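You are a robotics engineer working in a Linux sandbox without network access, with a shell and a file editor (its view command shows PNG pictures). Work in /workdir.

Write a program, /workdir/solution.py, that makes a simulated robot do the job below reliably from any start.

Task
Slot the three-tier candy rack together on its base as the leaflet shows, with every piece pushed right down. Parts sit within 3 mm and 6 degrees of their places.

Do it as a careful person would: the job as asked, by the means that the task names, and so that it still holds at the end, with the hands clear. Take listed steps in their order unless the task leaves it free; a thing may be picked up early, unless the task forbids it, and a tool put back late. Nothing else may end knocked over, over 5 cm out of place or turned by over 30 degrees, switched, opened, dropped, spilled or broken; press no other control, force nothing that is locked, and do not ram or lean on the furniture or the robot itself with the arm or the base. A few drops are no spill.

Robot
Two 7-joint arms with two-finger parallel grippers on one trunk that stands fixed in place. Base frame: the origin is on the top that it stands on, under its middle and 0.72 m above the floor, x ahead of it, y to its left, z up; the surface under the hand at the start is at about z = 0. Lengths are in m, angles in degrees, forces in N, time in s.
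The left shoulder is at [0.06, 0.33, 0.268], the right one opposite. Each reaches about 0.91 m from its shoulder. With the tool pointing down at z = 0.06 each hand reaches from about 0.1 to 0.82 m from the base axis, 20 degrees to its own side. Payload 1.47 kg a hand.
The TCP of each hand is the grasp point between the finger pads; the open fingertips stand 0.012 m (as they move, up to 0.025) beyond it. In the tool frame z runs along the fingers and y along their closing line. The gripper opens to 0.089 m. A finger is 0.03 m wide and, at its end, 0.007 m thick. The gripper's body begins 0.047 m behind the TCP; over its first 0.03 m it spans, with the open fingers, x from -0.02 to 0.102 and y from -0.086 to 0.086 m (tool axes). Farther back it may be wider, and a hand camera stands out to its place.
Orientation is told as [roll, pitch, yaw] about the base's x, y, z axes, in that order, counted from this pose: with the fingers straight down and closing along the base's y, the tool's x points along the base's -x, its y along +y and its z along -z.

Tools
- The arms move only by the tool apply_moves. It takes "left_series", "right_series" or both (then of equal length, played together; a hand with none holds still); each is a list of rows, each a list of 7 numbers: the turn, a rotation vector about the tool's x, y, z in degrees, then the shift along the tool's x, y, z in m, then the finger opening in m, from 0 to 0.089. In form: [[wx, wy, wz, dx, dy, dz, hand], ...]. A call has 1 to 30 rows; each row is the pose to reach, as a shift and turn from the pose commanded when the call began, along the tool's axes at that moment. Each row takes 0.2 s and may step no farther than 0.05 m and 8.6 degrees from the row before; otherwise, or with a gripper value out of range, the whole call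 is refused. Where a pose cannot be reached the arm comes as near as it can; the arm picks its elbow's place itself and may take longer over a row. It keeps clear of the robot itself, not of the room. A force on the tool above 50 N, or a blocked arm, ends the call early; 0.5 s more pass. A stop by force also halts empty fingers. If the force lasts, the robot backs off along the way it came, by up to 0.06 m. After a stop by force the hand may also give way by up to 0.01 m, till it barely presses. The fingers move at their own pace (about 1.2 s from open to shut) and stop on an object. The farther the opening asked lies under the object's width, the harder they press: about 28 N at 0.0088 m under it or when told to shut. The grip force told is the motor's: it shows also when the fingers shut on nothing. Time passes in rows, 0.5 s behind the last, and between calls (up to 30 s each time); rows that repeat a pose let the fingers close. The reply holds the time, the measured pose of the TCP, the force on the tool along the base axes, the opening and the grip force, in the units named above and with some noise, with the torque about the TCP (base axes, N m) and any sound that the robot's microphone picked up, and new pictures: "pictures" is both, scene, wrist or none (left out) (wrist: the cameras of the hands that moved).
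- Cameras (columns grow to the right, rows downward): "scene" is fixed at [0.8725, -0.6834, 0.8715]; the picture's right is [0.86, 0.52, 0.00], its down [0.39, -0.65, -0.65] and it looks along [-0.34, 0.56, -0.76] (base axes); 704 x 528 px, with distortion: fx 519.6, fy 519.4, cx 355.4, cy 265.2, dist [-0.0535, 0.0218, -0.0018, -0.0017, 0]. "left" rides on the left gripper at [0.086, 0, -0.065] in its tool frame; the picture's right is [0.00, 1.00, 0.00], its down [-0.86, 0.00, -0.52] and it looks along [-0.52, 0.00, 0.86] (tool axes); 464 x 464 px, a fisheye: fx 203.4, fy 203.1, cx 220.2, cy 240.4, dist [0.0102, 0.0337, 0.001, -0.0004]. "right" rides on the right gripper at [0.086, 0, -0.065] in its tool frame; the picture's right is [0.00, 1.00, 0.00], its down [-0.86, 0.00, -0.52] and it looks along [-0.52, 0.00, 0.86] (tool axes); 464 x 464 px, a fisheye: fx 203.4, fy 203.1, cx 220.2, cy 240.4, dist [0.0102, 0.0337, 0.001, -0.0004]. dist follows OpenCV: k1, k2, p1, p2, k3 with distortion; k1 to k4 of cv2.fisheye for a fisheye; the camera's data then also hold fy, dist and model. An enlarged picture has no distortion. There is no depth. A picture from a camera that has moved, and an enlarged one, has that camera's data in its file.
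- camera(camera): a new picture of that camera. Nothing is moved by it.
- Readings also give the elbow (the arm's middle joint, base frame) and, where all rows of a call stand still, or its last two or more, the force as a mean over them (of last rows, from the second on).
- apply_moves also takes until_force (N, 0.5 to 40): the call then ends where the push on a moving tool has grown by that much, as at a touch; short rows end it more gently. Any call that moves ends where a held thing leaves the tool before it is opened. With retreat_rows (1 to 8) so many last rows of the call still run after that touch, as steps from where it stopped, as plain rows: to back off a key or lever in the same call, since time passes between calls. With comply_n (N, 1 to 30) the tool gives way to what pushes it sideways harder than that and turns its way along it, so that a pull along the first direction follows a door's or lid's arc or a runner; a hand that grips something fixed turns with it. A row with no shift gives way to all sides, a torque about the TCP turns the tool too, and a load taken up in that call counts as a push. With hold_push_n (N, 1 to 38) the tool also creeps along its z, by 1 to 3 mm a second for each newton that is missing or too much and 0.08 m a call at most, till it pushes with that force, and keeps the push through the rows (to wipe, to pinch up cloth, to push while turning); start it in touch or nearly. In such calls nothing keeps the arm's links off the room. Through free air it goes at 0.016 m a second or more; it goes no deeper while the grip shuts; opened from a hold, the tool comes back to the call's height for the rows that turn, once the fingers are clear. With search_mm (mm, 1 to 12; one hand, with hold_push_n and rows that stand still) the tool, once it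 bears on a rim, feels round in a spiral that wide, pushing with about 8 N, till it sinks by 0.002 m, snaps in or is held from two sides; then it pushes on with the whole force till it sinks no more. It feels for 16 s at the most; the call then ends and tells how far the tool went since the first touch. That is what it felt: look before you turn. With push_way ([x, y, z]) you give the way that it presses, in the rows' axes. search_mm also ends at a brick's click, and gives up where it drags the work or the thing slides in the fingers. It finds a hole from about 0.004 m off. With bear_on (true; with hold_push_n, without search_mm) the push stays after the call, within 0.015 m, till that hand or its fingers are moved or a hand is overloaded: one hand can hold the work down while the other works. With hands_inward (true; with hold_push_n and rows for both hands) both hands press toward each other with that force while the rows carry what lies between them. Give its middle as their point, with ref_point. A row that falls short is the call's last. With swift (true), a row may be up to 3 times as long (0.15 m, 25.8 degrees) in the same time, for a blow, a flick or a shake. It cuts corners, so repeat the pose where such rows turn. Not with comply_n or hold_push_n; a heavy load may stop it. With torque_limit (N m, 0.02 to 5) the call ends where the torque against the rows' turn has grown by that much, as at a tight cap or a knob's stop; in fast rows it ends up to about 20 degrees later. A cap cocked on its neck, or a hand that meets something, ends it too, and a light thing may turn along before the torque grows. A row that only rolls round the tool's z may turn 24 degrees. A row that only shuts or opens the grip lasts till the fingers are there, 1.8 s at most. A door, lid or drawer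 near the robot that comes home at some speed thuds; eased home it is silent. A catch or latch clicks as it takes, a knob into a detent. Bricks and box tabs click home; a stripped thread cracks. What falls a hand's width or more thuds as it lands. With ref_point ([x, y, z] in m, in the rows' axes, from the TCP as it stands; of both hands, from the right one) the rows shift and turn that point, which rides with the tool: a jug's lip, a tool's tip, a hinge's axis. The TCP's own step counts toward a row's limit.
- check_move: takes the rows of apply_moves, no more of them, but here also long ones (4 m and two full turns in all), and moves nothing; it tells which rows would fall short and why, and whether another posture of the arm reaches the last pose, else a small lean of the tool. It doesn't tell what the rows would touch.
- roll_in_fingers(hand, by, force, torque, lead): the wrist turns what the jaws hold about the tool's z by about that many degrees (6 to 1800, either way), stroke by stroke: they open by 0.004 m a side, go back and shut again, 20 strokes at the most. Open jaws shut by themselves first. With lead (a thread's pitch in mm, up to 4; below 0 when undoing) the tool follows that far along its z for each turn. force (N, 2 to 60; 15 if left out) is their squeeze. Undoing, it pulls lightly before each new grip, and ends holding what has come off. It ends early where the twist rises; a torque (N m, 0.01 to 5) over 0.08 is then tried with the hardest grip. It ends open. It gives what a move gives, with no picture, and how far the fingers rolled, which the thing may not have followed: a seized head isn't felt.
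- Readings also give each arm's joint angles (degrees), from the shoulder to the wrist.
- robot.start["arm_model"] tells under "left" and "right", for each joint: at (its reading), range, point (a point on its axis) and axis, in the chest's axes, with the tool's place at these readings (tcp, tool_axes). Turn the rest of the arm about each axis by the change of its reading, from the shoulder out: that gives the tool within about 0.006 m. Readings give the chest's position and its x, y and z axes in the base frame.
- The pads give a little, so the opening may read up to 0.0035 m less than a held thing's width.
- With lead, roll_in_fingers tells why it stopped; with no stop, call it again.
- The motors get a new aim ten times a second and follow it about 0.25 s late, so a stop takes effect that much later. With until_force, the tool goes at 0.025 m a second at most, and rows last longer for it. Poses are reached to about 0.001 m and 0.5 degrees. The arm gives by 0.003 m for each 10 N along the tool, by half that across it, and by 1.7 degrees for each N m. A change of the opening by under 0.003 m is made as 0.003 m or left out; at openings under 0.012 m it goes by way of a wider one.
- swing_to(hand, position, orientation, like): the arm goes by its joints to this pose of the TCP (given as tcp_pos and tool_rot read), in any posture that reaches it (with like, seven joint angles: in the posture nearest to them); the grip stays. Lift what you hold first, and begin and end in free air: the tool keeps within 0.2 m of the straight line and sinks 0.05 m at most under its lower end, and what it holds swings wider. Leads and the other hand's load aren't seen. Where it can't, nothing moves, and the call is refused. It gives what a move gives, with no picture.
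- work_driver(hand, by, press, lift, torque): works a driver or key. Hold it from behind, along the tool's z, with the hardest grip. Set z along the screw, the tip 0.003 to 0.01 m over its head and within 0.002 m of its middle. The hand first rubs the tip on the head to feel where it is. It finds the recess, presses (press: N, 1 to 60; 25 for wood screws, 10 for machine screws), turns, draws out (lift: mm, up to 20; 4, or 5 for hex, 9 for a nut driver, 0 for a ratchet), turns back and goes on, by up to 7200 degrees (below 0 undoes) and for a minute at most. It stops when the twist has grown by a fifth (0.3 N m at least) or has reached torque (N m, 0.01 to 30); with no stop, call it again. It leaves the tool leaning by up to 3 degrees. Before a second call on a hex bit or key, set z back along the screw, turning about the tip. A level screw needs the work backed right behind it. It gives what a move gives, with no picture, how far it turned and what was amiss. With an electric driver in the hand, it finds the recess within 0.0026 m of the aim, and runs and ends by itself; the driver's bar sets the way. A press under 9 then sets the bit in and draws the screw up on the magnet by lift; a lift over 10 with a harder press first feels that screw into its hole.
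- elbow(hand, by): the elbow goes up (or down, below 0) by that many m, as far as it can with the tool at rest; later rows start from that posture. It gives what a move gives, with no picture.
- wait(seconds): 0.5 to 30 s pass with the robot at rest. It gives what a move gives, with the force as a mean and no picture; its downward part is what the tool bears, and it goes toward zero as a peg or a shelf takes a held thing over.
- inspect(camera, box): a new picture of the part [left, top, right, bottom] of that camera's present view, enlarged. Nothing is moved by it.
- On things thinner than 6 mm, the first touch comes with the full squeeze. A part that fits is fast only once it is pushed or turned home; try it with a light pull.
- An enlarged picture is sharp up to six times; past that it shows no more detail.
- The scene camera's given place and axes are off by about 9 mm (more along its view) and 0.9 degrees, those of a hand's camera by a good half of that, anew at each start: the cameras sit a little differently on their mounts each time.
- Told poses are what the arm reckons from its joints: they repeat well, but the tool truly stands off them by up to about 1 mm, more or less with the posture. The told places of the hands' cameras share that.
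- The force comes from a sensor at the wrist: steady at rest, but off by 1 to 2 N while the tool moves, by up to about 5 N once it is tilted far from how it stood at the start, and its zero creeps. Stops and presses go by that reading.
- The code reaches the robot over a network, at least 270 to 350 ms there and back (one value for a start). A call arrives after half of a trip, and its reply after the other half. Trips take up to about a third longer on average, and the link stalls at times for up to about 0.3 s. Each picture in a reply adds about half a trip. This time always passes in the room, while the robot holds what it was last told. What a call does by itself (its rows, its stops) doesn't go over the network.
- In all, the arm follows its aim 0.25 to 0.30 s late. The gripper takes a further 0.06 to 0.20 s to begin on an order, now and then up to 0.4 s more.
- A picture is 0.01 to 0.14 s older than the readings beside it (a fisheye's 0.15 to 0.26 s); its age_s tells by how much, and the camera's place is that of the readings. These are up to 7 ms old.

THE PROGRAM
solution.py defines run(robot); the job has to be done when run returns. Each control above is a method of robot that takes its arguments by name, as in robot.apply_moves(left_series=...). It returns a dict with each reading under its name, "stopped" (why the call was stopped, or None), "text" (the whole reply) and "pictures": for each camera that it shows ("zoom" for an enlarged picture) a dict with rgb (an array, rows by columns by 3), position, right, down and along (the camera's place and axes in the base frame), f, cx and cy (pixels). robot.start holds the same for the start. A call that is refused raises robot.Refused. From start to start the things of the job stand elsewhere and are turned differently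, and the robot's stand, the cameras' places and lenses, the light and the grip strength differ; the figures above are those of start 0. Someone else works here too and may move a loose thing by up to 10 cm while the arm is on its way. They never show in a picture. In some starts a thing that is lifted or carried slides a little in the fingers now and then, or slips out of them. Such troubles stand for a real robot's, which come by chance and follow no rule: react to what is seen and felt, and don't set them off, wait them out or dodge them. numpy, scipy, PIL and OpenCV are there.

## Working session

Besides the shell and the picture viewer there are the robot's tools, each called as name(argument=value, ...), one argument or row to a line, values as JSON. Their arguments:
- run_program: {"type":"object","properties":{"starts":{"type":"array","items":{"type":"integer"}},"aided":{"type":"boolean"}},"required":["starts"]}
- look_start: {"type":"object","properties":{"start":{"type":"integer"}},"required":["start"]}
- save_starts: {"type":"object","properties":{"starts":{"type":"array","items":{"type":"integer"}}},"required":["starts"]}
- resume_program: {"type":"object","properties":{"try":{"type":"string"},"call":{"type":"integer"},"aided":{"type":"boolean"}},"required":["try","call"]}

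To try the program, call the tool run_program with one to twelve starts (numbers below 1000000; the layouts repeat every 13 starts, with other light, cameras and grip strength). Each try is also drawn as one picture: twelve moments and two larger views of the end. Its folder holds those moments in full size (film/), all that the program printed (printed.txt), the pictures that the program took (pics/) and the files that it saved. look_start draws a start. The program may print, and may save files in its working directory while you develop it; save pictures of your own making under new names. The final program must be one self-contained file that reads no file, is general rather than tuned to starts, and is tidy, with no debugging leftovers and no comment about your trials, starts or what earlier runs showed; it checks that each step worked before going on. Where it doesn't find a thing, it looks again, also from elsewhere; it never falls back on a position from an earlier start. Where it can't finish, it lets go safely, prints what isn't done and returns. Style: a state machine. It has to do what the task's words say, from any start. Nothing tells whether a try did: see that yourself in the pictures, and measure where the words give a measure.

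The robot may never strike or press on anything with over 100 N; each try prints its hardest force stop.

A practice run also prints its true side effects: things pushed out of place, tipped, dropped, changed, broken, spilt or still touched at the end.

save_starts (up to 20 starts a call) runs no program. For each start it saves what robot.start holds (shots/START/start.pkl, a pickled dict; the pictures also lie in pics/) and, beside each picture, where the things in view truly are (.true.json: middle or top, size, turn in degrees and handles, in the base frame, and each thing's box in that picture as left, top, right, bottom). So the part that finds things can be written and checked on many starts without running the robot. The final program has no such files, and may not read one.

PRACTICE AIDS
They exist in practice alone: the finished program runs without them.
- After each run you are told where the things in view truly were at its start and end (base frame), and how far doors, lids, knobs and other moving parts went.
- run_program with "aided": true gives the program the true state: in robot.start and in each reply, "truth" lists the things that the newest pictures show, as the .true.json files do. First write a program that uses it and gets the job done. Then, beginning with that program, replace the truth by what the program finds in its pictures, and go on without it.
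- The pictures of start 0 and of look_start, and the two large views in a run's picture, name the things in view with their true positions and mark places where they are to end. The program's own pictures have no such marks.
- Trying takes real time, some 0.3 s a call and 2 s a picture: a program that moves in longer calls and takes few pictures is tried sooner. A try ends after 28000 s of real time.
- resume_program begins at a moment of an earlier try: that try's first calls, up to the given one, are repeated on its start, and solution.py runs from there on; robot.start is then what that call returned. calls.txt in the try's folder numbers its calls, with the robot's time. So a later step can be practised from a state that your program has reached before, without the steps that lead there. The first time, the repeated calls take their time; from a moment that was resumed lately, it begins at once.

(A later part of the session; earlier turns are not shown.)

run_program(
  starts=[131,132,133,134,135,136,137,138,140,141],
  aided=true,
)

```text
start 131: the program ran to its end; ended at 1037 s after 443 calls; force stops 0; side effects: none; picture: runs/029_start131/film.png
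truly, at the start (base frame, m): stepped rack side middle [0.214, -0.15, 0.083], turned 45.0 degrees; stepped rack side middle [0.177, -0.113, 0.083], turned 45.0 degrees; slotted rack shelf middle [0.779, 0.134, 0.029], turned 45.0 degrees; slotted rack shelf middle [0.658, 0.254, 0.029], turned 45.0 degrees; slotted rack shelf middle [0.718, 0.194, 0.029], turned 45.0 degrees; rack lip middle [0.361, -0.297, 0.052], turned 45.0 degrees; rack lip middle [0.324, -0.26, 0.052], turned 45.0 degrees; rack lip middle [0.287, -0.223, 0.052], turned 45.0 degrees; rack header middle [0.25, -0.187, 0.07], turned 45.0 degrees; lane divider middle [0.536, 0.246, 0.033], turned 135.0 degrees; lane divider middle [0.569, 0.279, 0.033], turned 135.0 degrees; lane divider middle [0.601, 0.311, 0.033], turned 135.0 degrees; lane divider middle [0.634, 0.344, 0.033], turned 135.0 degrees; lane divider middle [0.666, 0.376, 0.033], turned 135.0 degrees; candy rack base middle [0.481, 0.007, 0.022], turned 45.0 degrees; rack jig board middle [0.481, 0.007, 0.023], turned 45.0 degrees
truly, at the end (base frame, m): stepped rack side middle [0.411, -0.064, 0.084], turned 135.0 degrees; stepped rack side middle [0.552, 0.078, 0.084], turned 135.0 degrees; slotted rack shelf middle [0.481, 0.007, 0.109], turned 45.0 degrees; slotted rack shelf middle [0.525, -0.037, 0.084], turned 45.0 degrees; slotted rack shelf middle [0.437, 0.051, 0.134], turned 45.0 degrees; rack lip middle [0.547, -0.058, 0.067], turned 45.0 degrees; rack lip middle [0.503, -0.015, 0.092], turned 45.0 degrees; rack lip middle [0.459, 0.029, 0.117], turned 45.0 degrees; rack header middle [0.416, 0.073, 0.16], turned 45.0 degrees; lane divider middle [0.502, -0.06, 0.097], turned 135.0 degrees; lane divider middle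 [0.549, -0.014, 0.097], turned 135.0 degrees; lane divider middle [0.458, -0.017, 0.122], turned 135.0 degrees; lane divider middle [0.505, 0.03, 0.122], turned 135.0 degrees; lane divider middle [0.437, 0.05, 0.147], turned 135.0 degrees; candy rack leaflet middle [0.534, 0.482, 0.133], turned 48.0 degrees
The rack is assembled.
TRUE worst 0.9 mm, tilt 0, clock 1036

start 132: the program ran to its end; ended at 1032 s after 441 calls; force stops 0; side effects: none; picture: runs/029_start132/film.png
truly, at the start (base frame, m): stepped rack side middle [0.214, -0.15, 0.083], turned 45.0 degrees; stepped rack side middle [0.177, -0.113, 0.083], turned 45.0 degrees; slotted rack shelf middle [0.779, 0.134, 0.029], turned 45.0 degrees; slotted rack shelf middle [0.658, 0.254, 0.029], turned 45.0 degrees; slotted rack shelf middle [0.718, 0.194, 0.029], turned 45.0 degrees; rack lip middle [0.361, -0.297, 0.052], turned 45.0 degrees; rack lip middle [0.324, -0.26, 0.052], turned 45.0 degrees; rack lip middle [0.287, -0.223, 0.052], turned 45.0 degrees; rack header middle [0.25, -0.187, 0.07], turned 45.0 degrees; lane divider middle [0.536, 0.246, 0.033], turned 135.0 degrees; lane divider middle [0.569, 0.279, 0.033], turned 135.0 degrees; lane divider middle [0.601, 0.311, 0.033], turned 135.0 degrees; lane divider middle [0.634, 0.344, 0.033], turned 135.0 degrees; lane divider middle [0.666, 0.376, 0.033], turned 135.0 degrees; candy rack leaflet middle [0.495, 0.484, 0.133], turned 46.0 degrees; candy rack base middle [0.481, 0.007, 0.022], turned 45.0 degrees
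truly, at the end (base frame, m): stepped rack side middle [0.41, -0.064, 0.084], turned 135.0 degrees; stepped rack side middle [0.552, 0.078, 0.084], turned 135.0 degrees; slotted rack shelf middle [0.481, 0.007, 0.109], turned 45.0 degrees; slotted rack shelf middle [0.525, -0.037, 0.084], turned 45.0 degrees; slotted rack shelf middle [0.437, 0.051, 0.134], turned 45.0 degrees; rack lip middle [0.547, -0.059, 0.067], turned 45.0 degrees; rack lip middle [0.503, -0.015, 0.092], turned 45.0 degrees; rack lip middle [0.459, 0.029, 0.117], turned 45.0 degrees; rack header middle [0.416, 0.073, 0.16], turned 45.0 degrees; lane divider middle [0.502, -0.06, 0.097], turned 135.0 degrees; lane divider middle [0.549, -0.014, 0.097], turned 135.0 degrees; lane divider middle [0.458, -0.017, 0.122], turned 135.0 degrees; lane divider middle [0.505, 0.03, 0.122], turned 135.0 degrees; lane divider middle [0.438, 0.051, 0.147], turned 135.0 degrees; candy rack leaflet middle [0.495, 0.484, 0.133], turned 46.0 degrees
The rack is assembled.
TRUE worst 0.9 mm, tilt 0, clock 1031

start 133: the program ran to its end; ended at 1059 s after 464 calls; force stops 0; side effects: none; picture: runs/029_start133/film.png
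truly, at the start (base frame, m): stepped rack side middle [0.457, -0.355, 0.083], turned 90.0 degrees; stepped rack side middle [0.405, -0.355, 0.083], turned 90.0 degrees; slotted rack shelf middle [0.656, 0.245, 0.029], turned 90.0 degrees; slotted rack shelf middle [0.486, 0.245, 0.029], turned 90.0 degrees; slotted rack shelf middle [0.571, 0.245, 0.029], turned 90.0 degrees; rack lip middle [0.665, -0.355, 0.052], turned 90.0 degrees; rack lip middle [0.613, -0.355, 0.052], turned 90.0 degrees; rack lip middle [0.561, -0.355, 0.052], turned 90.0 degrees; rack header middle [0.509, -0.355, 0.07], turned 90.0 degrees; lane divider middle [0.405, 0.153, 0.033], turned 180.0 degrees; lane divider middle [0.405, 0.199, 0.033], turned 180.0 degrees; lane divider middle [0.405, 0.245, 0.033], turned 180.0 degrees; lane divider middle [0.405, 0.291, 0.033], turned 180.0 degrees; lane divider middle [0.405, 0.337, 0.033], turned 180.0 degrees; candy rack leaflet middle [0.227, 0.277, 0.133], turned 88.0 degrees; candy rack base middle [0.535, -0.055, 0.022], turned 90.0 degrees
truly, at the end (base frame, m): stepped rack side middle [0.535, -0.155, 0.084], turned -180.0 degrees; stepped rack side middle [0.535, 0.045, 0.084], turned -180.0 degrees; slotted rack shelf middle [0.535, -0.055, 0.109], turned 90.0 degrees; slotted rack shelf middle [0.597, -0.055, 0.084], turned 90.0 degrees; slotted rack shelf middle [0.473, -0.056, 0.134], turned 90.0 degrees; rack lip middle [0.628, -0.055, 0.067], turned 90.0 degrees; rack lip middle [0.566, -0.055, 0.092], turned 90.0 degrees; rack lip middle [0.504, -0.055, 0.117], turned 90.0 degrees; rack header middle [0.442, -0.055, 0.16], turned 90.0 degrees; lane divider middle [0.597, -0.088, 0.097], turned -180.0 degrees; lane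 divider middle [0.597, -0.022, 0.097], turned -180.0 degrees; lane divider middle [0.535, -0.088, 0.122], turned -180.0 degrees; lane divider middle [0.535, -0.022, 0.122], turned -180.0 degrees; lane divider middle [0.473, -0.056, 0.147], turned 180.0 degrees; painted trim middle [0.37, 0.76, 0.189], turned -90.0 degrees; routing template middle [0.22, 0.76, 0.189], turned -90.0 degrees
   TEXT 355 lift divider 3 stopped in row 8 (left hand): the held thing left the tool; the commanded pose is now the measured one
divider 3: it slipped out of the fingers
357 search divider 3 838.5 l [-130.6  300.7   -5.7] [ 2.  0. -0.] loose true-est [ 0.6 -0.4  0.7] tilt 0 cpu 34.0
The rack is assembled.
TRUE worst 1.0 mm, tilt 0, clock 1058

start 134: the program ran to its end; ended at 1057 s after 465 calls; force stops 0; side effects: none; picture: runs/029_start134/film.png
truly, at the start (base frame, m): stepped rack side middle [0.457, -0.355, 0.083], turned 90.0 degrees; stepped rack side middle [0.405, -0.355, 0.083], turned 90.0 degrees; slotted rack shelf middle [0.656, 0.245, 0.029], turned 90.0 degrees; slotted rack shelf middle [0.486, 0.245, 0.029], turned 90.0 degrees; slotted rack shelf middle [0.571, 0.245, 0.029], turned 90.0 degrees; rack lip middle [0.665, -0.355, 0.052], turned 90.0 degrees; rack lip middle [0.613, -0.355, 0.052], turned 90.0 degrees; rack lip middle [0.561, -0.355, 0.052], turned 90.0 degrees; rack header middle [0.509, -0.355, 0.07], turned 90.0 degrees; lane divider middle [0.405, 0.153, 0.033], turned 180.0 degrees; lane divider middle [0.405, 0.199, 0.033], turned 180.0 degrees; lane divider middle [0.405, 0.245, 0.033], turned 180.0 degrees; lane divider middle [0.405, 0.291, 0.033], turned 180.0 degrees; lane divider middle [0.405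, 0.337, 0.033], turned 180.0 degrees; candy rack leaflet middle [0.23, 0.291, 0.133], turned 90.0 degrees; orange t-shirt middle [0.233, -0.578, 0.044], its own corners (two of the hem, then the upper outer ends) [[0.327, -0.57, 0.003], [0.223, -0.596, 0.002], [0.314, -0.449, 0.012], [0.302, -0.637, 0.001]], the middle of its top edge [0.123, -0.546, 0.005], 12% lying open
truly, at the end (base frame, m): stepped rack side middle [0.535, -0.155, 0.084], turned -180.0 degrees; stepped rack side middle [0.535, 0.045, 0.084], turned 180.0 degrees; slotted rack shelf middle [0.535, -0.056, 0.109], turned 90.0 degrees; slotted rack shelf middle [0.597, -0.055, 0.084], turned 90.0 degrees; slotted rack shelf middle [0.473, -0.056, 0.134], turned 90.0 degrees; rack lip middle [0.628, -0.055, 0.067], turned 90.0 degrees; rack lip middle [0.566, -0.056, 0.092], turned 90.0 degrees; rack lip middle [0.504, -0.055, 0.117], turned 90.0 degrees; rack header middle [0.442, -0.056, 0.16], turned 90.0 degrees; lane divider middle [0.597, -0.088, 0.097], turned 180.0 degrees; lane divider middle [0.597, -0.022, 0.097], turned -180.0 degrees; lane divider middle [0.535, -0.089, 0.122], turned 180.0 degrees; lane divider middle [0.535, -0.023, 0.122], turned -180.0 degrees; lane divider middle [0.473, -0.056, 0.147], turned 180.0 degrees; painted trim middle [0.37, 0.76, 0.189], turned -90.0 degrees; routing template middle [0.22, 0.76, 0.189], turned -90.0 degrees
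   TEXT 142 lift shelf 3 stopped in row 7 (left hand): the held thing left the tool; the commanded pose is now the measured one
shelf 3: it slipped out of the fingers
144 search shelf 3 374.1 l [ 36.  300.1   3.6] [ 1.  0. 90.] loose true-est [ 0.  -0.1  0.9] tilt 0 cpu 61.0
The rack is assembled.
TRUE worst 1.3 mm, tilt 0, clock 1056

start 135: the program ran to its end; ended at 1098 s after 470 calls; force stops 0; side effects: none; picture: runs/029_start135/film.png
truly, at the start (base frame, m): stepped rack side middle [0.214, -0.15, 0.083], turned 45.0 degrees; stepped rack side middle [0.177, -0.113, 0.083], turned 45.0 degrees; slotted rack shelf middle [0.779, 0.134, 0.029], turned 45.0 degrees; slotted rack shelf middle [0.658, 0.254, 0.029], turned 45.0 degrees; slotted rack shelf middle [0.718, 0.194, 0.029], turned 45.0 degrees; rack lip middle [0.361, -0.297, 0.052], turned 45.0 degrees; rack lip middle [0.324, -0.26, 0.052], turned 45.0 degrees; rack lip middle [0.287, -0.223, 0.052], turned 45.0 degrees; rack header middle [0.25, -0.187, 0.07], turned 45.0 degrees; lane divider middle [0.536, 0.246, 0.033], turned 135.0 degrees; lane divider middle [0.569, 0.279, 0.033], turned 135.0 degrees; lane divider middle [0.601, 0.311, 0.033], turned 135.0 degrees; lane divider middle [0.634, 0.344, 0.033], turned 135.0 degrees; lane divider middle [0.666, 0.376, 0.033], turned 135.0 degrees; candy rack leaflet middle [0.523, 0.469, 0.133], turned 47.0 degrees; candy rack base middle [0.481, 0.007, 0.022], turned 45.0 degrees
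truly, at the end (base frame, m): stepped rack side middle [0.41, -0.063, 0.084], turned 135.0 degrees; stepped rack side middle [0.552, 0.078, 0.084], turned 135.0 degrees; slotted rack shelf middle [0.481, 0.007, 0.109], turned 45.0 degrees; slotted rack shelf middle [0.525, -0.037, 0.084], turned 45.0 degrees; slotted rack shelf middle [0.437, 0.051, 0.134], turned 45.0 degrees; rack lip middle [0.547, -0.058, 0.067], turned 45.0 degrees; rack lip middle [0.503, -0.014, 0.092], turned 45.0 degrees; rack lip middle [0.459, 0.029, 0.117], turned 45.0 degrees; rack header middle [0.415, 0.073, 0.16], turned 45.0 degrees; lane divider middle [0.502, -0.06, 0.097], turned 135.0 degrees; lane divider middle [0.549, -0.013, 0.097], turned 135.0 degrees; lane divider middle [0.458, -0.016, 0.122], turned 135.0 degrees; lane divider middle [0.505, 0.03, 0.122], turned 135.0 degrees; lane divider middle [0.437, 0.052, 0.147], turned 135.0 degrees; candy rack leaflet middle [0.523, 0.469, 0.133], turned 47.0 degrees
   TEXT 141 lift shelf 3 stopped in row 8 (left hand): the held thing left the tool; the commanded pose is now the measured one
shelf 3: it slipped out of the fingers
143 search shelf 3 394.4 l [ 35.5 299.7   4.1] [ 1.  0. 90.] loose true-est [-0.5  0.3  0.4] tilt 0 cpu 64.8
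The rack is assembled.
TRUE worst 1.4 mm, tilt 0, clock 1097

start 136: the program ran to its end; ended at 1108 s after 484 calls; force stops 0; side effects: none; picture: runs/029_start136/film.png
truly, at the start (base frame, m): stepped rack side middle [0.214, -0.15, 0.083], turned 45.0 degrees; stepped rack side middle [0.177, -0.113, 0.083], turned 45.0 degrees; slotted rack shelf middle [0.779, 0.134, 0.029], turned 45.0 degrees; slotted rack shelf middle [0.658, 0.254, 0.029], turned 45.0 degrees; slotted rack shelf middle [0.718, 0.194, 0.029], turned 45.0 degrees; rack lip middle [0.361, -0.297, 0.052], turned 45.0 degrees; rack lip middle [0.324, -0.26, 0.052], turned 45.0 degrees; rack lip middle [0.287, -0.223, 0.052], turned 45.0 degrees; rack header middle [0.25, -0.187, 0.07], turned 45.0 degrees; lane divider middle [0.536, 0.246, 0.033], turned 135.0 degrees; lane divider middle [0.569, 0.279, 0.033], turned 135.0 degrees; lane divider middle [0.601, 0.311, 0.033], turned 135.0 degrees; lane divider middle [0.634, 0.344, 0.033], turned 135.0 degrees; lane divider middle [0.666, 0.376, 0.033], turned 135.0 degrees; candy rack base middle [0.481, 0.007, 0.022], turned 45.0 degrees; rack jig board middle [0.481, 0.007, 0.023], turned 45.0 degrees
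truly, at the end (base frame, m): stepped rack side middle [0.41, -0.064, 0.084], turned 135.0 degrees; stepped rack side middle [0.552, 0.078, 0.084], turned 135.0 degrees; slotted rack shelf middle [0.481, 0.007, 0.109], turned 45.0 degrees; slotted rack shelf middle [0.525, -0.037, 0.084], turned 45.0 degrees; slotted rack shelf middle [0.437, 0.051, 0.134], turned 45.0 degrees; rack lip middle [0.547, -0.058, 0.067], turned 45.0 degrees; rack lip middle [0.503, -0.014, 0.092], turned 45.0 degrees; rack lip middle [0.459, 0.029, 0.117], turned 45.0 degrees; rack header middle [0.416, 0.073, 0.16], turned 45.0 degrees; lane divider middle [0.502, -0.06, 0.097], turned 135.0 degrees; lane divider middle [0.549, -0.014, 0.097], turned 135.0 degrees; lane divider middle [0.458, -0.016, 0.122], turned 135.0 degrees; lane divider middle [0.505, 0.031, 0.122], turned -45.0 degrees; lane divider middle [0.438, 0.051, 0.147], turned 135.0 degrees; candy rack leaflet middle [0.493, 0.499, 0.133], turned 34.0 degrees
divider 4: it slipped out of the fingers
   MOVED 385 search divider 4 lane divider to [131.8 258.2   2. ] 2 180 by 244
385 search divider 4 898.6 l [132.5 257.9  12.1] [-180.   -0.    2.] loose true-est [-0.8  0.2 -1.1] tilt 180 cpu 37.1
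   REFUSED swing_to hand_over divider 4 it found no way there; nothing moved
411 hand_over divider 4 966.3 r [-67.2 -76.1 334.9] [ -5.  66. -55.] loose true-est [-0.1  1.2 -0.5] tilt 67 grip 9 w6 direct cpu 1.7
The rack is assembled.
TRUE worst 1.0 mm, tilt 0, clock 1107

start 137: the program ran to its end; ended at 1027 s after 441 calls; force stops 0; side effects: none; picture: runs/029_start137/film.png
truly, at the start (base frame, m): stepped rack side middle [0.214, -0.15, 0.083], turned 45.0 degrees; stepped rack side middle [0.177, -0.113, 0.083], turned 45.0 degrees; slotted rack shelf middle [0.779, 0.134, 0.029], turned 45.0 degrees; slotted rack shelf middle [0.658, 0.254, 0.029], turned 45.0 degrees; slotted rack shelf middle [0.718, 0.194, 0.029], turned 45.0 degrees; rack lip middle [0.361, -0.297, 0.052], turned 45.0 degrees; rack lip middle [0.324, -0.26, 0.052], turned 45.0 degrees; rack lip middle [0.287, -0.223, 0.052], turned 45.0 degrees; rack header middle [0.25, -0.187, 0.07], turned 45.0 degrees; lane divider middle [0.536, 0.246, 0.033], turned 135.0 degrees; lane divider middle [0.569, 0.279, 0.033], turned 135.0 degrees; lane divider middle [0.601, 0.311, 0.033], turned 135.0 degrees; lane divider middle [0.634, 0.344, 0.033], turned 135.0 degrees; lane divider middle [0.666, 0.376, 0.033], turned 135.0 degrees; candy rack leaflet middle [0.473, 0.504, 0.133], turned 43.0 degrees; candy rack base middle [0.481, 0.007, 0.022], turned 45.0 degrees
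truly, at the end (base frame, m): stepped rack side middle [0.41, -0.064, 0.084], turned 135.0 degrees; stepped rack side middle [0.552, 0.078, 0.084], turned 135.0 degrees; slotted rack shelf middle [0.481, 0.007, 0.109], turned 45.0 degrees; slotted rack shelf middle [0.525, -0.037, 0.084], turned 45.0 degrees; slotted rack shelf middle [0.437, 0.051, 0.134], turned 45.0 degrees; rack lip middle [0.547, -0.058, 0.067], turned 45.0 degrees; rack lip middle [0.503, -0.014, 0.092], turned 45.0 degrees; rack lip middle [0.459, 0.029, 0.117], turned 45.0 degrees; rack header middle [0.415, 0.073, 0.16], turned 45.0 degrees; lane divider middle [0.502, -0.06, 0.097], turned 135.0 degrees; lane divider middle [0.549, -0.014, 0.097], turned 135.0 degrees; lane divider middle [0.458, -0.016, 0.122], turned 135.0 degrees; lane divider middle [0.505, 0.031, 0.122], turned 135.0 degrees; lane divider middle [0.438, 0.051, 0.147], turned 135.0 degrees; candy rack leaflet middle [0.473, 0.504, 0.133], turned 43.0 degrees
The rack is assembled.
TRUE worst 1.0 mm, tilt 0, clock 1026

start 138: the program ran to its end; ended at 1174 s after 488 calls; force stops 0; side effects: none; picture: runs/029_start138/film.png
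truly, at the start (base frame, m): stepped rack side middle [0.214, -0.15, 0.083], turned 45.0 degrees; stepped rack side middle [0.177, -0.113, 0.083], turned 45.0 degrees; slotted rack shelf middle [0.779, 0.134, 0.029], turned 45.0 degrees; slotted rack shelf middle [0.657, 0.252, 0.029], turned 45.0 degrees; slotted rack shelf middle [0.718, 0.194, 0.029], turned 45.0 degrees; rack lip middle [0.361, -0.297, 0.052], turned 45.0 degrees; rack lip middle [0.324, -0.26, 0.052], turned 45.0 degrees; rack lip middle [0.287, -0.223, 0.052], turned 45.0 degrees; rack header middle [0.25, -0.187, 0.07], turned 45.0 degrees; lane divider middle [0.536, 0.246, 0.033], turned 135.0 degrees; lane divider middle [0.569, 0.279, 0.033], turned 135.0 degrees; lane divider middle [0.6, 0.309, 0.033], turned 136.0 degrees; candy rack base middle [0.481, 0.007, 0.022], turned 45.0 degrees; rack jig board middle [0.481, 0.007, 0.023], turned 45.0 degrees; candy rack leaflet middle [0.575, 0.482, 0.093], turned 152.0 degrees
truly, at the end (base frame, m): stepped rack side middle [0.411, -0.064, 0.084], turned 135.0 degrees; stepped rack side middle [0.552, 0.078, 0.084], turned 135.0 degrees; slotted rack shelf middle [0.482, 0.007, 0.109], turned 45.0 degrees; slotted rack shelf middle [0.526, -0.037, 0.084], turned 45.0 degrees; slotted rack shelf middle [0.438, 0.051, 0.134], turned 45.0 degrees; rack lip middle [0.547, -0.059, 0.067], turned 45.0 degrees; rack lip middle [0.503, -0.015, 0.092], turned 45.0 degrees; rack lip middle [0.46, 0.029, 0.117], turned 45.0 degrees; rack header middle [0.416, 0.072, 0.16], turned 45.0 degrees; lane divider middle [0.502, -0.06, 0.097], turned 135.0 degrees; lane divider middle [0.549, -0.013, 0.097], turned 135.0 degrees; lane divider middle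 [0.458, -0.017, 0.122], turned 135.0 degrees; lane divider middle [0.505, 0.03, 0.122], turned 135.0 degrees; lane divider middle [0.438, 0.051, 0.147], turned 136.0 degrees; candy rack leaflet middle [0.579, 0.484, 0.088], turned 153.0 degrees
   MOVED 34 find leaflet lane divider to [-130.5  346.6    4. ] 180 0 by 49
   MOVED 34 find leaflet lane divider to [-130.5  391.9    4. ] 180 0 by 45
   MOVED 44 scout leaflet candy rack leaflet to [-443.8  394.    47. ] 197 99 by 175
   MOVED 464 scout leaflet candy rack leaflet to [-268.4  406.7   59. ] 198 94 by 7
The rack is assembled.
TRUE worst 0.9 mm, tilt 0, clock 1173

start 140: the program ran to its end; ended at 1051 s after 422 calls; force stops 0; side effects: none; picture: runs/029_start140/film.png
truly, at the start (base frame, m): stepped rack side middle [0.457, -0.355, 0.083], turned 90.0 degrees; stepped rack side middle [0.405, -0.355, 0.083], turned 90.0 degrees; slotted rack shelf middle [0.656, 0.245, 0.029], turned 90.0 degrees; slotted rack shelf middle [0.486, 0.245, 0.029], turned 90.0 degrees; slotted rack shelf middle [0.571, 0.245, 0.029], turned 90.0 degrees; rack lip middle [0.665, -0.355, 0.052], turned 90.0 degrees; rack lip middle [0.613, -0.355, 0.052], turned 90.0 degrees; rack lip middle [0.561, -0.355, 0.052], turned 90.0 degrees; rack header middle [0.509, -0.355, 0.07], turned 90.0 degrees; lane divider middle [0.405, 0.153, 0.033], turned 180.0 degrees; lane divider middle [0.405, 0.199, 0.033], turned 180.0 degrees; lane divider middle [0.405, 0.245, 0.033], turned 180.0 degrees; lane divider middle [0.405, 0.291, 0.033], turned 180.0 degrees; lane divider middle [0.405, 0.337, 0.033], turned 180.0 degrees; candy rack leaflet middle [0.244, 0.24, 0.133], turned 91.0 degrees; candy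 rack base middle [0.535, -0.055, 0.022], turned 90.0 degrees
truly, at the end (base frame, m): stepped rack side middle [0.535, -0.155, 0.084], turned 180.0 degrees; stepped rack side middle [0.535, 0.045, 0.084], turned 180.0 degrees; slotted rack shelf middle [0.535, -0.056, 0.109], turned 90.0 degrees; slotted rack shelf middle [0.597, -0.056, 0.084], turned 90.0 degrees; slotted rack shelf middle [0.473, -0.056, 0.134], turned 90.0 degrees; rack lip middle [0.628, -0.056, 0.067], turned 90.0 degrees; rack lip middle [0.566, -0.055, 0.092], turned 90.0 degrees; rack lip middle [0.372, -0.004, 0.08], turned 180.0 degrees; rack header middle [0.509, -0.355, 0.07], turned 90.0 degrees; lane divider middle [0.405, 0.153, 0.033], turned 180.0 degrees; lane divider middle [0.405, 0.199, 0.033], turned 180.0 degrees; lane divider middle [0.405, 0.245, 0.033], turned 180.0 degrees; lane divider middle [0.405, 0.291, 0.033], turned 180.0 degrees; lane divider middle [0.405, 0.337, 0.033], turned 180.0 degrees; painted trim middle [0.37, 0.76, 0.189], turned -90.0 degrees; routing template middle [0.22, 0.76, 0.189], turned -90.0 degrees
left side: it slipped out of the fingers
   MOVED 43 search left side stepped rack side to [ -4. -42.   5.] 151 90 by 273
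43 search left side 160.6 r [-29.9 -89.8   4.4] [-90.  -0. -29.] loose true-est [-0.4 -0.5  0.5] tilt 90 cpu 56.1
71 hand_over left side 223.5 l [-130.3   40.1  307.9] [-46.   0.  -0.] loose true-est [ 0.8 -1.5 -0.3] tilt 46 grip 9 w9 direct cpu 2.7
   TEXT 136 lift shelf 1 stopped in row 8 (left hand): the held thing left the tool; the commanded pose is now the measured one
shelf 1: it slipped out of the fingers
138 search shelf 1 381.6 l [-48.1 300.    3.6] [ 0.  0. 90.] loose true-est [0.1 0.  0.9] tilt 0 cpu 48.3
   TEXT 239 lift lip 1 stopped in row 8 (right hand): the held thing left the tool; the commanded pose is now the measured one
lip 1: it slipped out of the fingers
241 search lip 1 639.1 r [ 129.3 -299.3  -14.6] [-0.  0. 90.] loose true-est [ 0.7 -0.7  0.1] tilt 0 cpu 68.7
   TEXT 319 lift lip 3 stopped in row 4 (right hand): the held thing left the tool; the commanded pose is now the measured one
lip 3: it slipped out of the fingers
   MOVED 321 search lip 3 rack lip to [   2. -300.   43.] 90 43 by 31
321 search lip 3 843.1 r [  28.2 -299.5   15.6] [ 43.   0. -90.] loose true-est [-0.9 -0.4 -0.2] tilt 43 cpu 66.1
lip 3: it is not seen twice in the same place
369 hand_over lip 3 956.4 l [-155.2   72.2  252.2] [ -1. -37. -90.] loose true-est [-0.1 -0.6 -0.2] tilt 35 grip 2 w6 direct cpu 0.9
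   REFUSED swing_to transport lip 3 it found no way there; nothing moved
lip 3: the left arm cannot follow its path
lip 3: the left arm cannot follow its path
lip 3: the left arm cannot follow its path
lip 3: the left arm cannot follow its path
lip 3: the left arm cannot follow its path
lip 3: the left arm cannot follow its path
lip 3: the left arm cannot follow its path
   MOVED 407 inspect  rack lip to [-129.   51.   66.] 180 90 by 168
   MOVED 408 inspect  rack lip to [-163.   51.   51.] 180 90 by 37
Not done: lip 3, header, divider 1, divider 2, divider 3, divider 4, divider 5

start 141: the program ran to its end; ended at 1013 s after 440 calls; force stops 0; side effects: none; picture: runs/029_start141/film.png
truly, at the start (base frame, m): stepped rack side middle [0.214, -0.15, 0.083], turned 45.0 degrees; stepped rack side middle [0.177, -0.113, 0.083], turned 45.0 degrees; slotted rack shelf middle [0.779, 0.134, 0.029], turned 45.0 degrees; slotted rack shelf middle [0.658, 0.254, 0.029], turned 45.0 degrees; slotted rack shelf middle [0.718, 0.194, 0.029], turned 45.0 degrees; rack lip middle [0.361, -0.297, 0.052], turned 45.0 degrees; rack lip middle [0.324, -0.26, 0.052], turned 45.0 degrees; rack lip middle [0.287, -0.223, 0.052], turned 45.0 degrees; rack header middle [0.25, -0.187, 0.07], turned 45.0 degrees; lane divider middle [0.536, 0.246, 0.033], turned 135.0 degrees; lane divider middle [0.569, 0.279, 0.033], turned 135.0 degrees; lane divider middle [0.601, 0.311, 0.033], turned 135.0 degrees; lane divider middle [0.634, 0.344, 0.033], turned 135.0 degrees; lane divider middle [0.666, 0.376, 0.033], turned 135.0 degrees; candy rack leaflet middle [0.482, 0.501, 0.133], turned 35.0 degrees; candy rack base middle [0.481, 0.007, 0.022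], turned 45.0 degrees
truly, at the end (base frame, m): stepped rack side middle [0.41, -0.064, 0.084], turned 135.0 degrees; stepped rack side middle [0.552, 0.078, 0.084], turned 135.0 degrees; slotted rack shelf middle [0.481, 0.007, 0.109], turned 45.0 degrees; slotted rack shelf middle [0.525, -0.037, 0.084], turned 45.0 degrees; slotted rack shelf middle [0.437, 0.051, 0.134], turned 45.0 degrees; rack lip middle [0.547, -0.058, 0.067], turned 45.0 degrees; rack lip middle [0.503, -0.014, 0.092], turned 45.0 degrees; rack lip middle [0.459, 0.029, 0.117], turned 45.0 degrees; rack header middle [0.416, 0.073, 0.16], turned 45.0 degrees; lane divider middle [0.502, -0.06, 0.097], turned 135.0 degrees; lane divider middle [0.549, -0.014, 0.097], turned 135.0 degrees; lane divider middle [0.458, -0.016, 0.122], turned 135.0 degrees; lane divider middle [0.505, 0.03, 0.122], turned 135.0 degrees; lane divider middle [0.437, 0.051, 0.147], turned 135.0 degrees; candy rack leaflet middle [0.482, 0.501, 0.133], turned 35.0 degrees
The rack is assembled.
TRUE worst 1.0 mm, tilt 0, clock 1012
```

```bash
cd /workdir/dev; cat t28.py; grep -v "placed\|measure \|   match" ../runs/029_start140/notes.txt | awk '/search lip 3/{p=1} p' | head -50 | cut -c1-200; python t28.py 029_start140 368 408
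```

```text
exec(open('replay.py').read())
def show(run,ns):
    log,states,ms=load(run)
    for n in ns:
        name,tag,kw,r=log[n]; h=kw.get('hand') or ('left' if 'left_series' in kw else 'right')
        st=state_at(states,n); o=st['cal'][h][1]
        rows=kw.get(h+'_series')
        print(n,name,tag,h,'rows',len(rows) if rows else '', np.round(rows[-1],3) if rows else '',{k:v for k,v in kw.items() if 'series' not in k and k not in('pictures','hand','position','orientation','like')})
        if h+'_tcp_pos' in r: print('     ->',(carry(inverse(o),r[h+'_tcp_pos'])/MM).round(1),r[h+'_tool_rot'],'F',r[h+'_force'],'q',np.round(r[h+'_joint angles']),r['stopped'],'|',' '.join(l for l in r['text'].split('\n') if ':' not in l[:22])[:160])
if __name__=='__main__': show(sys.argv[1],range(int(sys.argv[2]),int(sys.argv[3])))
   MOVED 321 search lip 3 rack lip to [   2. -300.   43.] 90 43 by 31
321 search lip 3 843.1 r [  28.2 -299.5   15.6] [ 43.   0. -90.] loose true-est [-0.9 -0.4 -0.2] tilt 43 cpu 66.1
339 choose lip 3 843.1  cpu 0.0
339 find lip 3 916.9 r [  27.4 -299.6   15.8] [ 42.  -0. -90.] loose true-est [-0.1 -0.3 -0.5] tilt 43 grip 182 w15 INDIRECT cpu 11.0
lip 3: it is not seen twice in the same place
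358 recover lip 3 919.6  cpu 0.0
359 choose lip 3 919.6  cpu 0.0
359 find lip 3 927.8 r [  26.2 -299.6   14.4] [ 42.  -0. -90.] loose true-est [ 1.1 -0.4  0.9] tilt 43 grip 61 w6 INDIRECT cpu 3.1
363 approach lip 3 932.1 r [  27.3 -301.1   15.9] [ 43.   0. -90.] loose true-est [ 0.2  1.2 -0.4] tilt 43 grip 61 w6 INDIRECT cpu 0.3
365 grasp lip 3 938.2 at [-300.9  -58.4  -35.3    0.2  -65.4 -167.4] F [1.  0.  0.5] true-est [0.  1.1 0.3] tilt 43 cpu 0.0
367 lift lip 3 942.5 at [-449.3  -58.7   -0.6   -0.2  -65.4 -167.1] F [ 0.8 -0.2 -0.5] true-est [-0.3  1.3 -0.3] tilt 43 cpu 0.0
369 hand_over lip 3 956.4 l [-155.2   72.2  252.2] [ -1. -37. -90.] loose true-est [-0.1 -0.6 -0.2] tilt 35 grip 2 w6 direct cpu 0.9
375 approach lip 3 959.2 l [-154.8   73.4  252.5] [ -0. -36. -90.] loose true-est [-0.3 -1.5 -0.8] tilt 35 grip 2 w6 direct cpu 0.2
377 grasp lip 3 972.1 at [ 73.2 124.2 201.5  55.7   0.1 171. ] F [-1.4 -1.2 -0.9] true-est [ 1.3 -1.2 -0.3] tilt 35 cpu 0.0
   REFUSED swing_to transport lip 3 it found no way there; nothing moved
   TEXT 383 transport lip 3 left hand out of reach, approached as far as the arm can: row 12 (row 12: joint 7 at its end (1 is at the shoulder); short by 0.006 m and 6.0 degrees)
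382 transport lip 3 977.4 at [ 40.7  38.7 277.  -28.4  -0.  -87.5] F [-0.1 -0.3 -1.3] true-est [ 1.2 -0.1 -1.2] tilt 25 cpu 0.1
lip 3: the left arm cannot follow its path
384 recover lip 3 979.2 at [ 40.4  38.5 278.1 -28.4  -0.1 -87.5] F [-0.5 -0.4 -1.5] true-est [ 1.2  0.2 -1.3] tilt 25 cpu 0.0
   TEXT 385 lift lip 3 left hand out of reach, approached as far as the arm can: row 4 (row 4: joint 7 at its end (1 is at the shoulder); short by 0.006 m and 1.0 degrees)
385 lift lip 3 980.8 at [ 41.1  40.  289.5 -27.9  -0.  -88. ] F [-0.3 -0.5 -1.7] true-est [ 1.3 -0.3 -0.8] tilt 25 cpu 0.0
   TEXT 386 transport lip 3 left hand out of reach, approached as far as the arm can: row 3 (row 3: joint 7 at its end (1 is at the shoulder); short by 0.005 m and 8.0 degrees)
386 transport lip 3 982.5 at [ 41.2  39.9 289.4 -27.9  -0.  -88. ] F [-0.4 -0.4 -1.7] true-est [ 1.2 -0.4 -0.7] tilt 25 cpu 0.2
lip 3: the left arm cannot follow its path
387 recover lip 3 984.4 at [ 41.2  39.8 289.4 -27.9  -0.  -88. ] F [-0.4 -0.4 -1.7] true-est [ 1.1 -0.4 -0.7] tilt 25 cpu 0.0
   TEXT 388 lift lip 3 left hand out of reach, approached as far as the arm can: row 4 (row 4: joint 7 at its end (1 is at the shoulder); short by 0.005 m and 0.0 degrees)
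388 lift lip 3 986.3 at [ 42.1  40.2 302.2 -28.    0.  -88.5] F [-0.7 -0.2 -1.6] true-est [ 1.5 -0.5 -0.5] tilt 25 cpu 0.0
   TEXT 389 transport lip 3 left hand out of reach, approached as far as the arm can: row 3 (row 3: joint 7 at its end (1 is at the shoulder); short by 0.004 m and 8.0 degrees)
389 transport lip 3 987.9 at [ 42.1  40.2 302.3 -28.    0.  -88.5] F [-0.5 -0.3 -1.5] true-est [ 1.5 -0.5 -0.6] tilt 25 cpu 0.2
lip 3: the left arm cannot follow its path
390 recover lip 3 989.7 at [ 42.1  40.2 302.3 -28.    0.  -88.5] F [-0.5 -0.3 -1.5] true-est [ 1.5 -0.5 -0.6] tilt 25 cpu 0.0
   TEXT 391 lift lip 3 left hand out of reach, approached as far as the arm can: row 2 (row 2: joint 7 at its end (1 is at the shoulder); short by 0.006 m and 0.0 degrees)
391 lift lip 3 991.0 at [ 42.   40.  305.2 -28.    0.  -88.5] F [-0.5 -0.5 -1.5] true-est [ 1.3 -0.4 -0.5] tilt 25 cpu 0.0
   TEXT 392 transport lip 3 left hand out of reach, approached as far as the arm can: row 3 (row 3: joint 7 at its end (1 is at the shoulder); short by 0.004 m and 8.0 degrees)
392 transport lip 3 992.6 at [ 42.   40.  305.1 -28.    0.  -88.5] F [-0.5 -0.4 -1.6] true-est [ 1.3 -0.4 -0.4] tilt 25 cpu 0.2
lip 3: the left arm cannot follow its path
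393 recover lip 3 994.4 at [ 42.   40.  305.1 -28.    0.  -88.5] F [-0.5 -0.4 -1.6] true-est [ 1.3 -0.4 -0.4] tilt 25 cpu 0.0
   TEXT 394 lift lip 3 left hand out of reach, approached as far as the arm can: row 2 (row 2: joint 7 at its end (1 is at the shoulder); short by 0.006 m and 0.0 degrees)
394 lift lip 3 995.6 at [ 41.5  40.6 308.1 -28.   -0.4 -89. ] F [-0.6 -0.3 -1.6] true-est [ 2.   0.3 -0.4] tilt 25 cpu 0.0
   TEXT 395 transport lip 3 left hand out of reach, approached as far as the arm can: row 3 (row 3: joint 7 at its end (1 is at the shoulder); short by 0.003 m and 8.0 degrees)
395 transport lip 3 997.4 at [ 41.4  40.6 307.9 -28.   -0.4 -89. ] F [-0.6 -0.3 -1.6] true-est [ 2.   0.4 -0.2] tilt 25 cpu 0.2
lip 3: the left arm cannot follow its path
396 recover lip 3 999.2 at [ 41.4  40.6 307.9 -28.   -0.4 -89. ] F [-0.7 -0.3 -1.6] true-est [ 2.   0.4 -0.2] tilt 25 cpu 0.0
   TEXT 397 lift lip 3 left hand out of reach, approached as far as the arm can: row 2 (row 2: joint 7 at its end (1 is at the shoulder); short by 0.006 m and 0.0 degrees)
397 lift lip 3 1000.4 at [ 40.5  40.3 310.5 -27.5  -0.4 -89.4] F [-0.4  0.  -1.7] true-est [ 1.5  0.5 -0.9] tilt 24 cpu 0.0
   TEXT 398 transport lip 3 left hand out of reach, approached as far as the arm can: row 3 (row 3: joint 7 at its end (1 is at the shoulder); short by 0.003 m and 8.0 degrees)
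398 transport lip 3 1002.0 at [ 40.5  40.4 310.1 -27.4  -0.4 -89.6] F [-0.5 -0.3 -1.7] true-est [ 1.5  0.5 -0.6] tilt 24 cpu 0.1
lip 3: the left arm cannot follow its path
399 recover lip 3 1003.8 at [ 40.6  40.4 310.1 -27.4  -0.4 -89.6] F [-0.5 -0.3 -1.7] true-est [ 1.5  0.4 -0.6] tilt 24 cpu 0.0
   TEXT 400 lift lip 3 left hand out of reach, approached as far as the arm can: row 3 (row 3: joint 7 at its end (1 is at the shoulder); short by 0.006 m and 1.0 degrees)
368 apply_moves lift lip 3 right rows 5 [-0.62  0.2   0.04  0.05 -0.   -0.14  0.  ] {}
     -> [   4.6 -575.1   76.5] [-69.2, -43.7, 151.9] F [0.8, -0.2, -0.5] q [-53.  70.  -2.  50.  56. 115.   2.] None | right joints allow a turn about the tool's z of: [170.0, -180.0]
369 apply_moves hand_over lip 3 right rows 6 [ 0.    0.    0.   -0.19 -0.17 -0.07  0.  ] {}
     -> [  -3.7 -569.3  343.2] [-69.1, -43.6, 151.9] F [0.5, -0.1, -1.0] q [-57.  52.   5.  41.  64. 128.  28.] None | right joints allow a turn about the tool's z of: [140.0, -200.0]
370 swing_to hand_over lip 3 right rows   {}
     -> [-155.   -10.1  434.6] [0.2, -34.9, 89.7] F [0.6, 0.1, -0.5] q [ 21. -24.   1. 111.  33.  80. 110.] None | 
371 apply_moves hand_over lip 3 right rows 7 [ 0.    0.    0.    0.05 -0.    0.07  0.  ] {}
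     -> [-154.8  -10.6  353.5] [0.1, -35.0, 89.8] F [0.7, -0.1, -0.2] q [ 21. -26.   2. 125.  35.  70. 104.] None | right joints allow a turn about the tool's z of: [80.0, -350.0]
372 swing_to hand_over lip 3 left rows   {}
     -> [-154.8  209.4  443.5] [-0.3, -35.8, -89.3] F [-0.8, -1.1, -1.0] q [  5. -27.   0. 111.  36.  92.  98.] None | 
373 apply_moves hand_over lip 3 left rows 3 [0.   0.   0.   0.   0.   0.   0.02] {}
     -> [-154.7  209.3  444.8] [-0.3, -35.8, -89.3] F [-0.6, -1.1, -1.2] q [  5. -27.   0. 110.  36.  92.  98.] None | left joints allow a turn about the tool's z of: [360.0, -80.0]
374 inspect hand_over lip 3 right rows   {'camera': 'left', 'box': [118, 97, 323, 302]}
375 apply_moves approach lip 3 left rows 6 [ 0.37 -1.21  0.33  0.    0.    0.08  0.02] {}
     -> [-153.9  165.9  377. ] [-0.7, -36.9, -89.6] F [-1.0, -1.1, -1.0] q [  6. -28.   6. 123.  40.  80.  96.] None | left joints allow a turn about the tool's z of: [350.0, -80.0]
376 inspect approach lip 3 right rows   {'camera': 'left', 'box': [91, 93, 351, 353]}
377 apply_moves grasp lip 3 left rows 13 [-0.4   0.67 -0.04 -0.   -0.    0.07  0.02] {'until_force': 7}
     -> [-154.1  124.5  321.9] [-0.3, -36.5, -89.8] F [-0.8, -1.2, -1.0] q [  8. -27.  11. 130.  43.  69.  96.] None | left joints allow a turn about the tool's z of: [350.0, -80.0]
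378 apply_moves grasp lip 3 left rows 1 [0. 0. 0. 0. 0. 0. 0.] {}
     -> [-154.2  124.4  321.9] [-0.2, -36.5, -89.9] F [-1.4, -1.2, -0.9] q [  8. -27.  11. 130.  43.  69.  96.] None | left joints allow a turn about the tool's z of: [350.0, -80.0]
379 apply_moves grasp lip 3 right rows 1 [0.   0.   0.   0.   0.   0.   0.02] {}
     -> [-154.4  -10.7  353.4] [0.3, -35.1, 89.8] F [0.6, 0.0, 0.3] q [ 21. -26.   2. 125.  36.  70. 103.] None | right joints allow a turn about the tool's z of: [80.0, -350.0]
380 apply_moves grasp lip 3 right rows 8 [ 0.    0.    0.    0.   -0.   -0.1   0.02] {}
     -> [-154.3  -67.9  435.6] [0.3, -35.0, 89.7] F [0.7, 0.0, 0.1] q [ 18. -26.  -4. 112.  32.  86. 104.] None | right joints allow a turn about the tool's z of: [80.0, -360.0]
381 swing_to grasp lip 3 right rows   {}
     -> [-163.8 -493.4  329.3] [-0.1, 0.0, 145.1] F [0.8, 0.6, 0.3] q [-34. -19.  -1. 114.  -0.  84.  -0.] None | 
382 apply_moves transport lip 3 left rows 3 [ 0.    0.    0.   -0.06 -0.   -0.09  0.  ] {}
     -> [-154.3  124.8  427.6] [-0.4, -36.2, -89.6] F [-0.2, 0.0, -1.4] q [  7. -25.  10. 112.  39.  82. 105.] None | left joints allow a turn about the tool's z of: [360.0, -70.0]
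383 apply_moves transport lip 3 left rows 23 [ -56.18   -0.23 -170.94   -0.07    0.12    0.1     0.  ] {}
     -> [-96.5  66.8 404.9] [-19.0, -17.9, 4.1] F [-0.1, -0.3, -1.3] q [-80. -75.  42. 102.  84. 117. 175.] None | left hand out of reach, approached as far as the arm can: row 12 (row 12: joint 7 at its end (1 is at the shoulder); short by 0.006 m and 6.0 degrees) left join
384 wait recover lip 3 right rows   {'seconds': 1}
     -> [-164.1 -493.2  329.9] [-0.1, 0.1, 145.1] F [0.9, 0.5, 0.2] q [-34. -19.  -1. 114.  -0.  84.   0.] None | 
385 apply_moves lift lip 3 left rows 8 [ 0.    0.    0.   -0.01 -0.01 -0.03  0.  ] {'until_force': 15}
     -> [-97.3  66.9 417.7] [-18.6, -17.7, 3.6] F [-0.3, -0.5, -1.7] q [-83. -74.  40.  99.  86. 120. 175.] None | left hand out of reach, approached as far as the arm can: row 4 (row 4: joint 7 at its end (1 is at the shoulder); short by 0.006 m and 1.0 degrees) left joints
386 apply_moves transport lip 3 left rows 14 [-28.31   0.03 -87.83  -0.03  -0.04   0.02   0.  ] {}
     -> [-97.2  67.  417.6] [-18.6, -17.7, 3.6] F [-0.4, -0.4, -1.7] q [-83. -74.  40.  99.  86. 120. 175.] None | left hand out of reach, approached as far as the arm can: row 3 (row 3: joint 7 at its end (1 is at the shoulder); short by 0.005 m and 8.0 degrees) left joints
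387 wait recover lip 3 right rows   {'seconds': 1}
     -> [-164.1 -493.3  329.9] [-0.1, 0.1, 145.1] F [0.8, 0.5, 0.2] q [-34. -19.  -1. 114.  -0.  84.   0.] None | 
388 apply_moves lift lip 3 left rows 8 [ 0.    0.    0.   -0.01 -0.01 -0.03  0.  ] {'until_force': 15}
     -> [-97.5  68.1 430.4] [-18.6, -17.8, 3.1] F [-0.7, -0.2, -1.6] q [-89. -76.  36.  96.  91. 126. 175.] None | left hand out of reach, approached as far as the arm can: row 4 (row 4: joint 7 at its end (1 is at the shoulder); short by 0.005 m and 0.0 degrees) left joints
389 apply_moves transport lip 3 left rows 14 [-28.42  -0.01 -88.33  -0.03  -0.03   0.02   0.  ] {}
     -> [-97.5  68.1 430.5] [-18.6, -17.8, 3.1] F [-0.5, -0.3, -1.5] q [-89. -76.  36.  96.  91. 126. 175.] None | left hand out of reach, approached as far as the arm can: row 3 (row 3: joint 7 at its end (1 is at the shoulder); short by 0.004 m and 8.0 degrees) left joints
390 wait recover lip 3 right rows   {'seconds': 1}
     -> [-164.1 -493.3  329.9] [-0.1, 0.1, 145.1] F [0.8, 0.6, 0.1] q [-34. -19.  -1. 114.  -0.  84.   0.] None | 
391 apply_moves lift lip 3 left rows 8 [ 0.    0.    0.   -0.01 -0.01 -0.03  0.  ] {'until_force': 15}
     -> [-97.3  68.  433.4] [-18.6, -17.8, 3.1] F [-0.5, -0.5, -1.5] q [-89. -76.  36.  96.  91. 126. 176.] None | left hand out of reach, approached as far as the arm can: row 2 (row 2: joint 7 at its end (1 is at the shoulder); short by 0.006 m and 0.0 degrees) left joints
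392 apply_moves transport lip 3 left rows 14 [-28.42  -0.01 -88.33  -0.03  -0.03   0.02   0.  ] {}
     -> [-97.3  68.  433.3] [-18.6, -17.8, 3.1] F [-0.5, -0.4, -1.6] q [-89. -76.  36.  96.  91. 126. 176.] None | left hand out of reach, approached as far as the arm can: row 3 (row 3: joint 7 at its end (1 is at the shoulder); short by 0.004 m and 8.0 degrees) left joints
393 wait recover lip 3 right rows   {'seconds': 1}
     -> [-164.1 -493.3  329.8] [-0.1, 0.1, 145.1] F [1.0, 0.5, 0.2] q [-34. -19.  -1. 114.  -0.  84.   0.] None | 
394 apply_moves lift lip 3 left rows 8 [ 0.    0.    0.   -0.01 -0.01 -0.03  0.  ] {'until_force': 15}
     -> [-98.   67.2 436.3] [-18.2, -18.1, 2.5] F [-0.6, -0.3, -1.6] q [-89. -76.  36.  95.  91. 126. 175.] None | left hand out of reach, approached as far as the arm can: row 2 (row 2: joint 7 at its end (1 is at the shoulder); short by 0.006 m and 0.0 degrees) left joints
395 apply_moves transport lip 3 left rows 14 [-28.37   0.39 -88.91  -0.02  -0.03   0.02   0.  ] {}
     -> [-98.   67.1 436.1] [-18.2, -18.1, 2.5] F [-0.6, -0.3, -1.6] q [-89. -76.  36.  95.  91. 126. 175.] None | left hand out of reach, approached as far as the arm can: row 3 (row 3: joint 7 at its end (1 is at the shoulder); short by 0.003 m and 8.0 degrees) left joints
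396 wait recover lip 3 right rows   {'seconds': 1}
     -> [-164.  -493.3  329.9] [-0.1, 0.1, 145.1] F [0.8, 0.6, 0.3] q [-34. -19.  -1. 114.  -0.  84.   0.] None | 
397 apply_moves lift lip 3 left rows 8 [ 0.    0.    0.   -0.01 -0.01 -0.03  0.  ] {'until_force': 15}
     -> [-97.2  65.8 439. ] [-17.8, -17.8, 2.1] F [-0.4, 0.0, -1.7] q [-90. -75.  35.  93.  92. 127. 175.] None | left hand out of reach, approached as far as the arm can: row 2 (row 2: joint 7 at its end (1 is at the shoulder); short by 0.006 m and 0.0 degrees) left joints
398 apply_moves transport lip 3 left rows 14 [-27.86   0.36 -89.25  -0.02  -0.02   0.01   0.  ] {}
     -> [-97.2  65.7 438.7] [-17.7, -17.8, 1.9] F [-0.5, -0.3, -1.7] q [-90. -75.  35.  93.  92. 127. 175.] None | left hand out of reach, approached as far as the arm can: row 3 (row 3: joint 7 at its end (1 is at the shoulder); short by 0.003 m and 8.0 degrees) left joints
399 wait recover lip 3 right rows   {'seconds': 1}
     -> [-164.1 -493.3  329.9] [-0.1, 0.1, 145.1] F [0.8, 0.6, 0.2] q [-34. -19.  -1. 114.  -0.  84.   0.] None | 
400 apply_moves lift lip 3 left rows 8 [ 0.    0.    0.   -0.01 -0.01 -0.03  0.  ] {'until_force': 15}
     -> [-98.2  66.5 446.3] [-17.2, -18.1, 1.3] F [-0.7, -0.4, -1.7] q [-94. -76.  32.  92.  95. 131. 175.] None | left hand out of reach, approached as far as the arm can: row 3 (row 3: joint 7 at its end (1 is at the shoulder); short by 0.006 m and 1.0 degrees) left joints
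401 apply_moves transport lip 3 left rows 14 [-27.68   0.88 -90.01  -0.01  -0.02   0.01   0.  ] {}
     -> [-98.3  66.5 446.3] [-17.2, -18.1, 1.3] F [-0.6, -0.4, -1.6] q [-94. -76.  32.  92.  95. 131. 175.] None | left hand out of reach, approached as far as the arm can: row 3 (row 3: joint 7 at its end (1 is at the shoulder); short by 0.002 m and 8.0 degrees) left joints
402 wait recover lip 3 right rows   {'seconds': 1}
     -> [-164.  -493.3  329.9] [-0.1, 0.1, 145.1] F [0.8, 0.7, 0.2] q [-34. -19.  -1. 114.  -0.  84.   0.] None | 
403 apply_moves recover lip 3 left rows 30 [0.   0.   0.   0.04 0.03 0.11 0.  ] {'until_force': 4}
     -> [-98.4  66.  327.3] [-17.2, -18.2, 1.3] F [-0.7, -0.5, -1.2] q [-86. -94.  38. 114.  98. 126. 170.] None | left joints allow a turn about the tool's z of: [360.0, 0.0]
404 apply_moves recover lip 3 left rows 30 [0.   0.   0.   0.04 0.03 0.11 0.  ] {'until_force': 4}
     -> [-98.5  67.  208.9] [-17.4, -18.2, 1.4] F [-0.4, -0.1, -1.3] q [-53. -66.  69. 129.  78.  74. 169.] None | left joints allow a turn about the tool's z of: [360.0, 0.0]
405 apply_moves recover lip 3 left rows 30 [0.   0.   0.   0.04 0.03 0.11 0.  ] {'until_force': 4}
     -> [-98.5  66.1 194.3] [-17.4, -18.1, 1.3] F [-1.1, -0.3, -0.8] q [-52. -65.  71. 130.  79.  71. 169.] stopped in row 6 (left hand): the force on the tool changed by as much as was asked; the commanded pose now lies on the row's line, as far along as the tool got | left joints allow a turn about the tool's z of: [360.0, 0.0] stopped in row 6 (left hand): the force on the tool changed by as much as was asked; the commanded 
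406 apply_moves recover lip 3 left rows 1 [0.   0.   0.   0.   0.   0.   0.02] {}
     -> [-98.4  66.1 194.3] [-17.4, -18.1, 1.4] F [-0.5, -0.3, -0.9] q [-52. -65.  71. 130.  79.  71. 169.] None | left joints allow a turn about the tool's z of: [360.0, 0.0]
407 apply_moves inspect  left rows 3 [ 0.    0.    0.    0.    0.   -0.07  0.02] {}
     -> [-119.8   86.8  258.4] [-17.4, -18.1, 1.4] F [-0.7, -0.4, -0.9] q [-48. -64.  60. 130.  70.  78. 171.] None | left joints allow a turn about the tool's z of: [360.0, 0.0]
```

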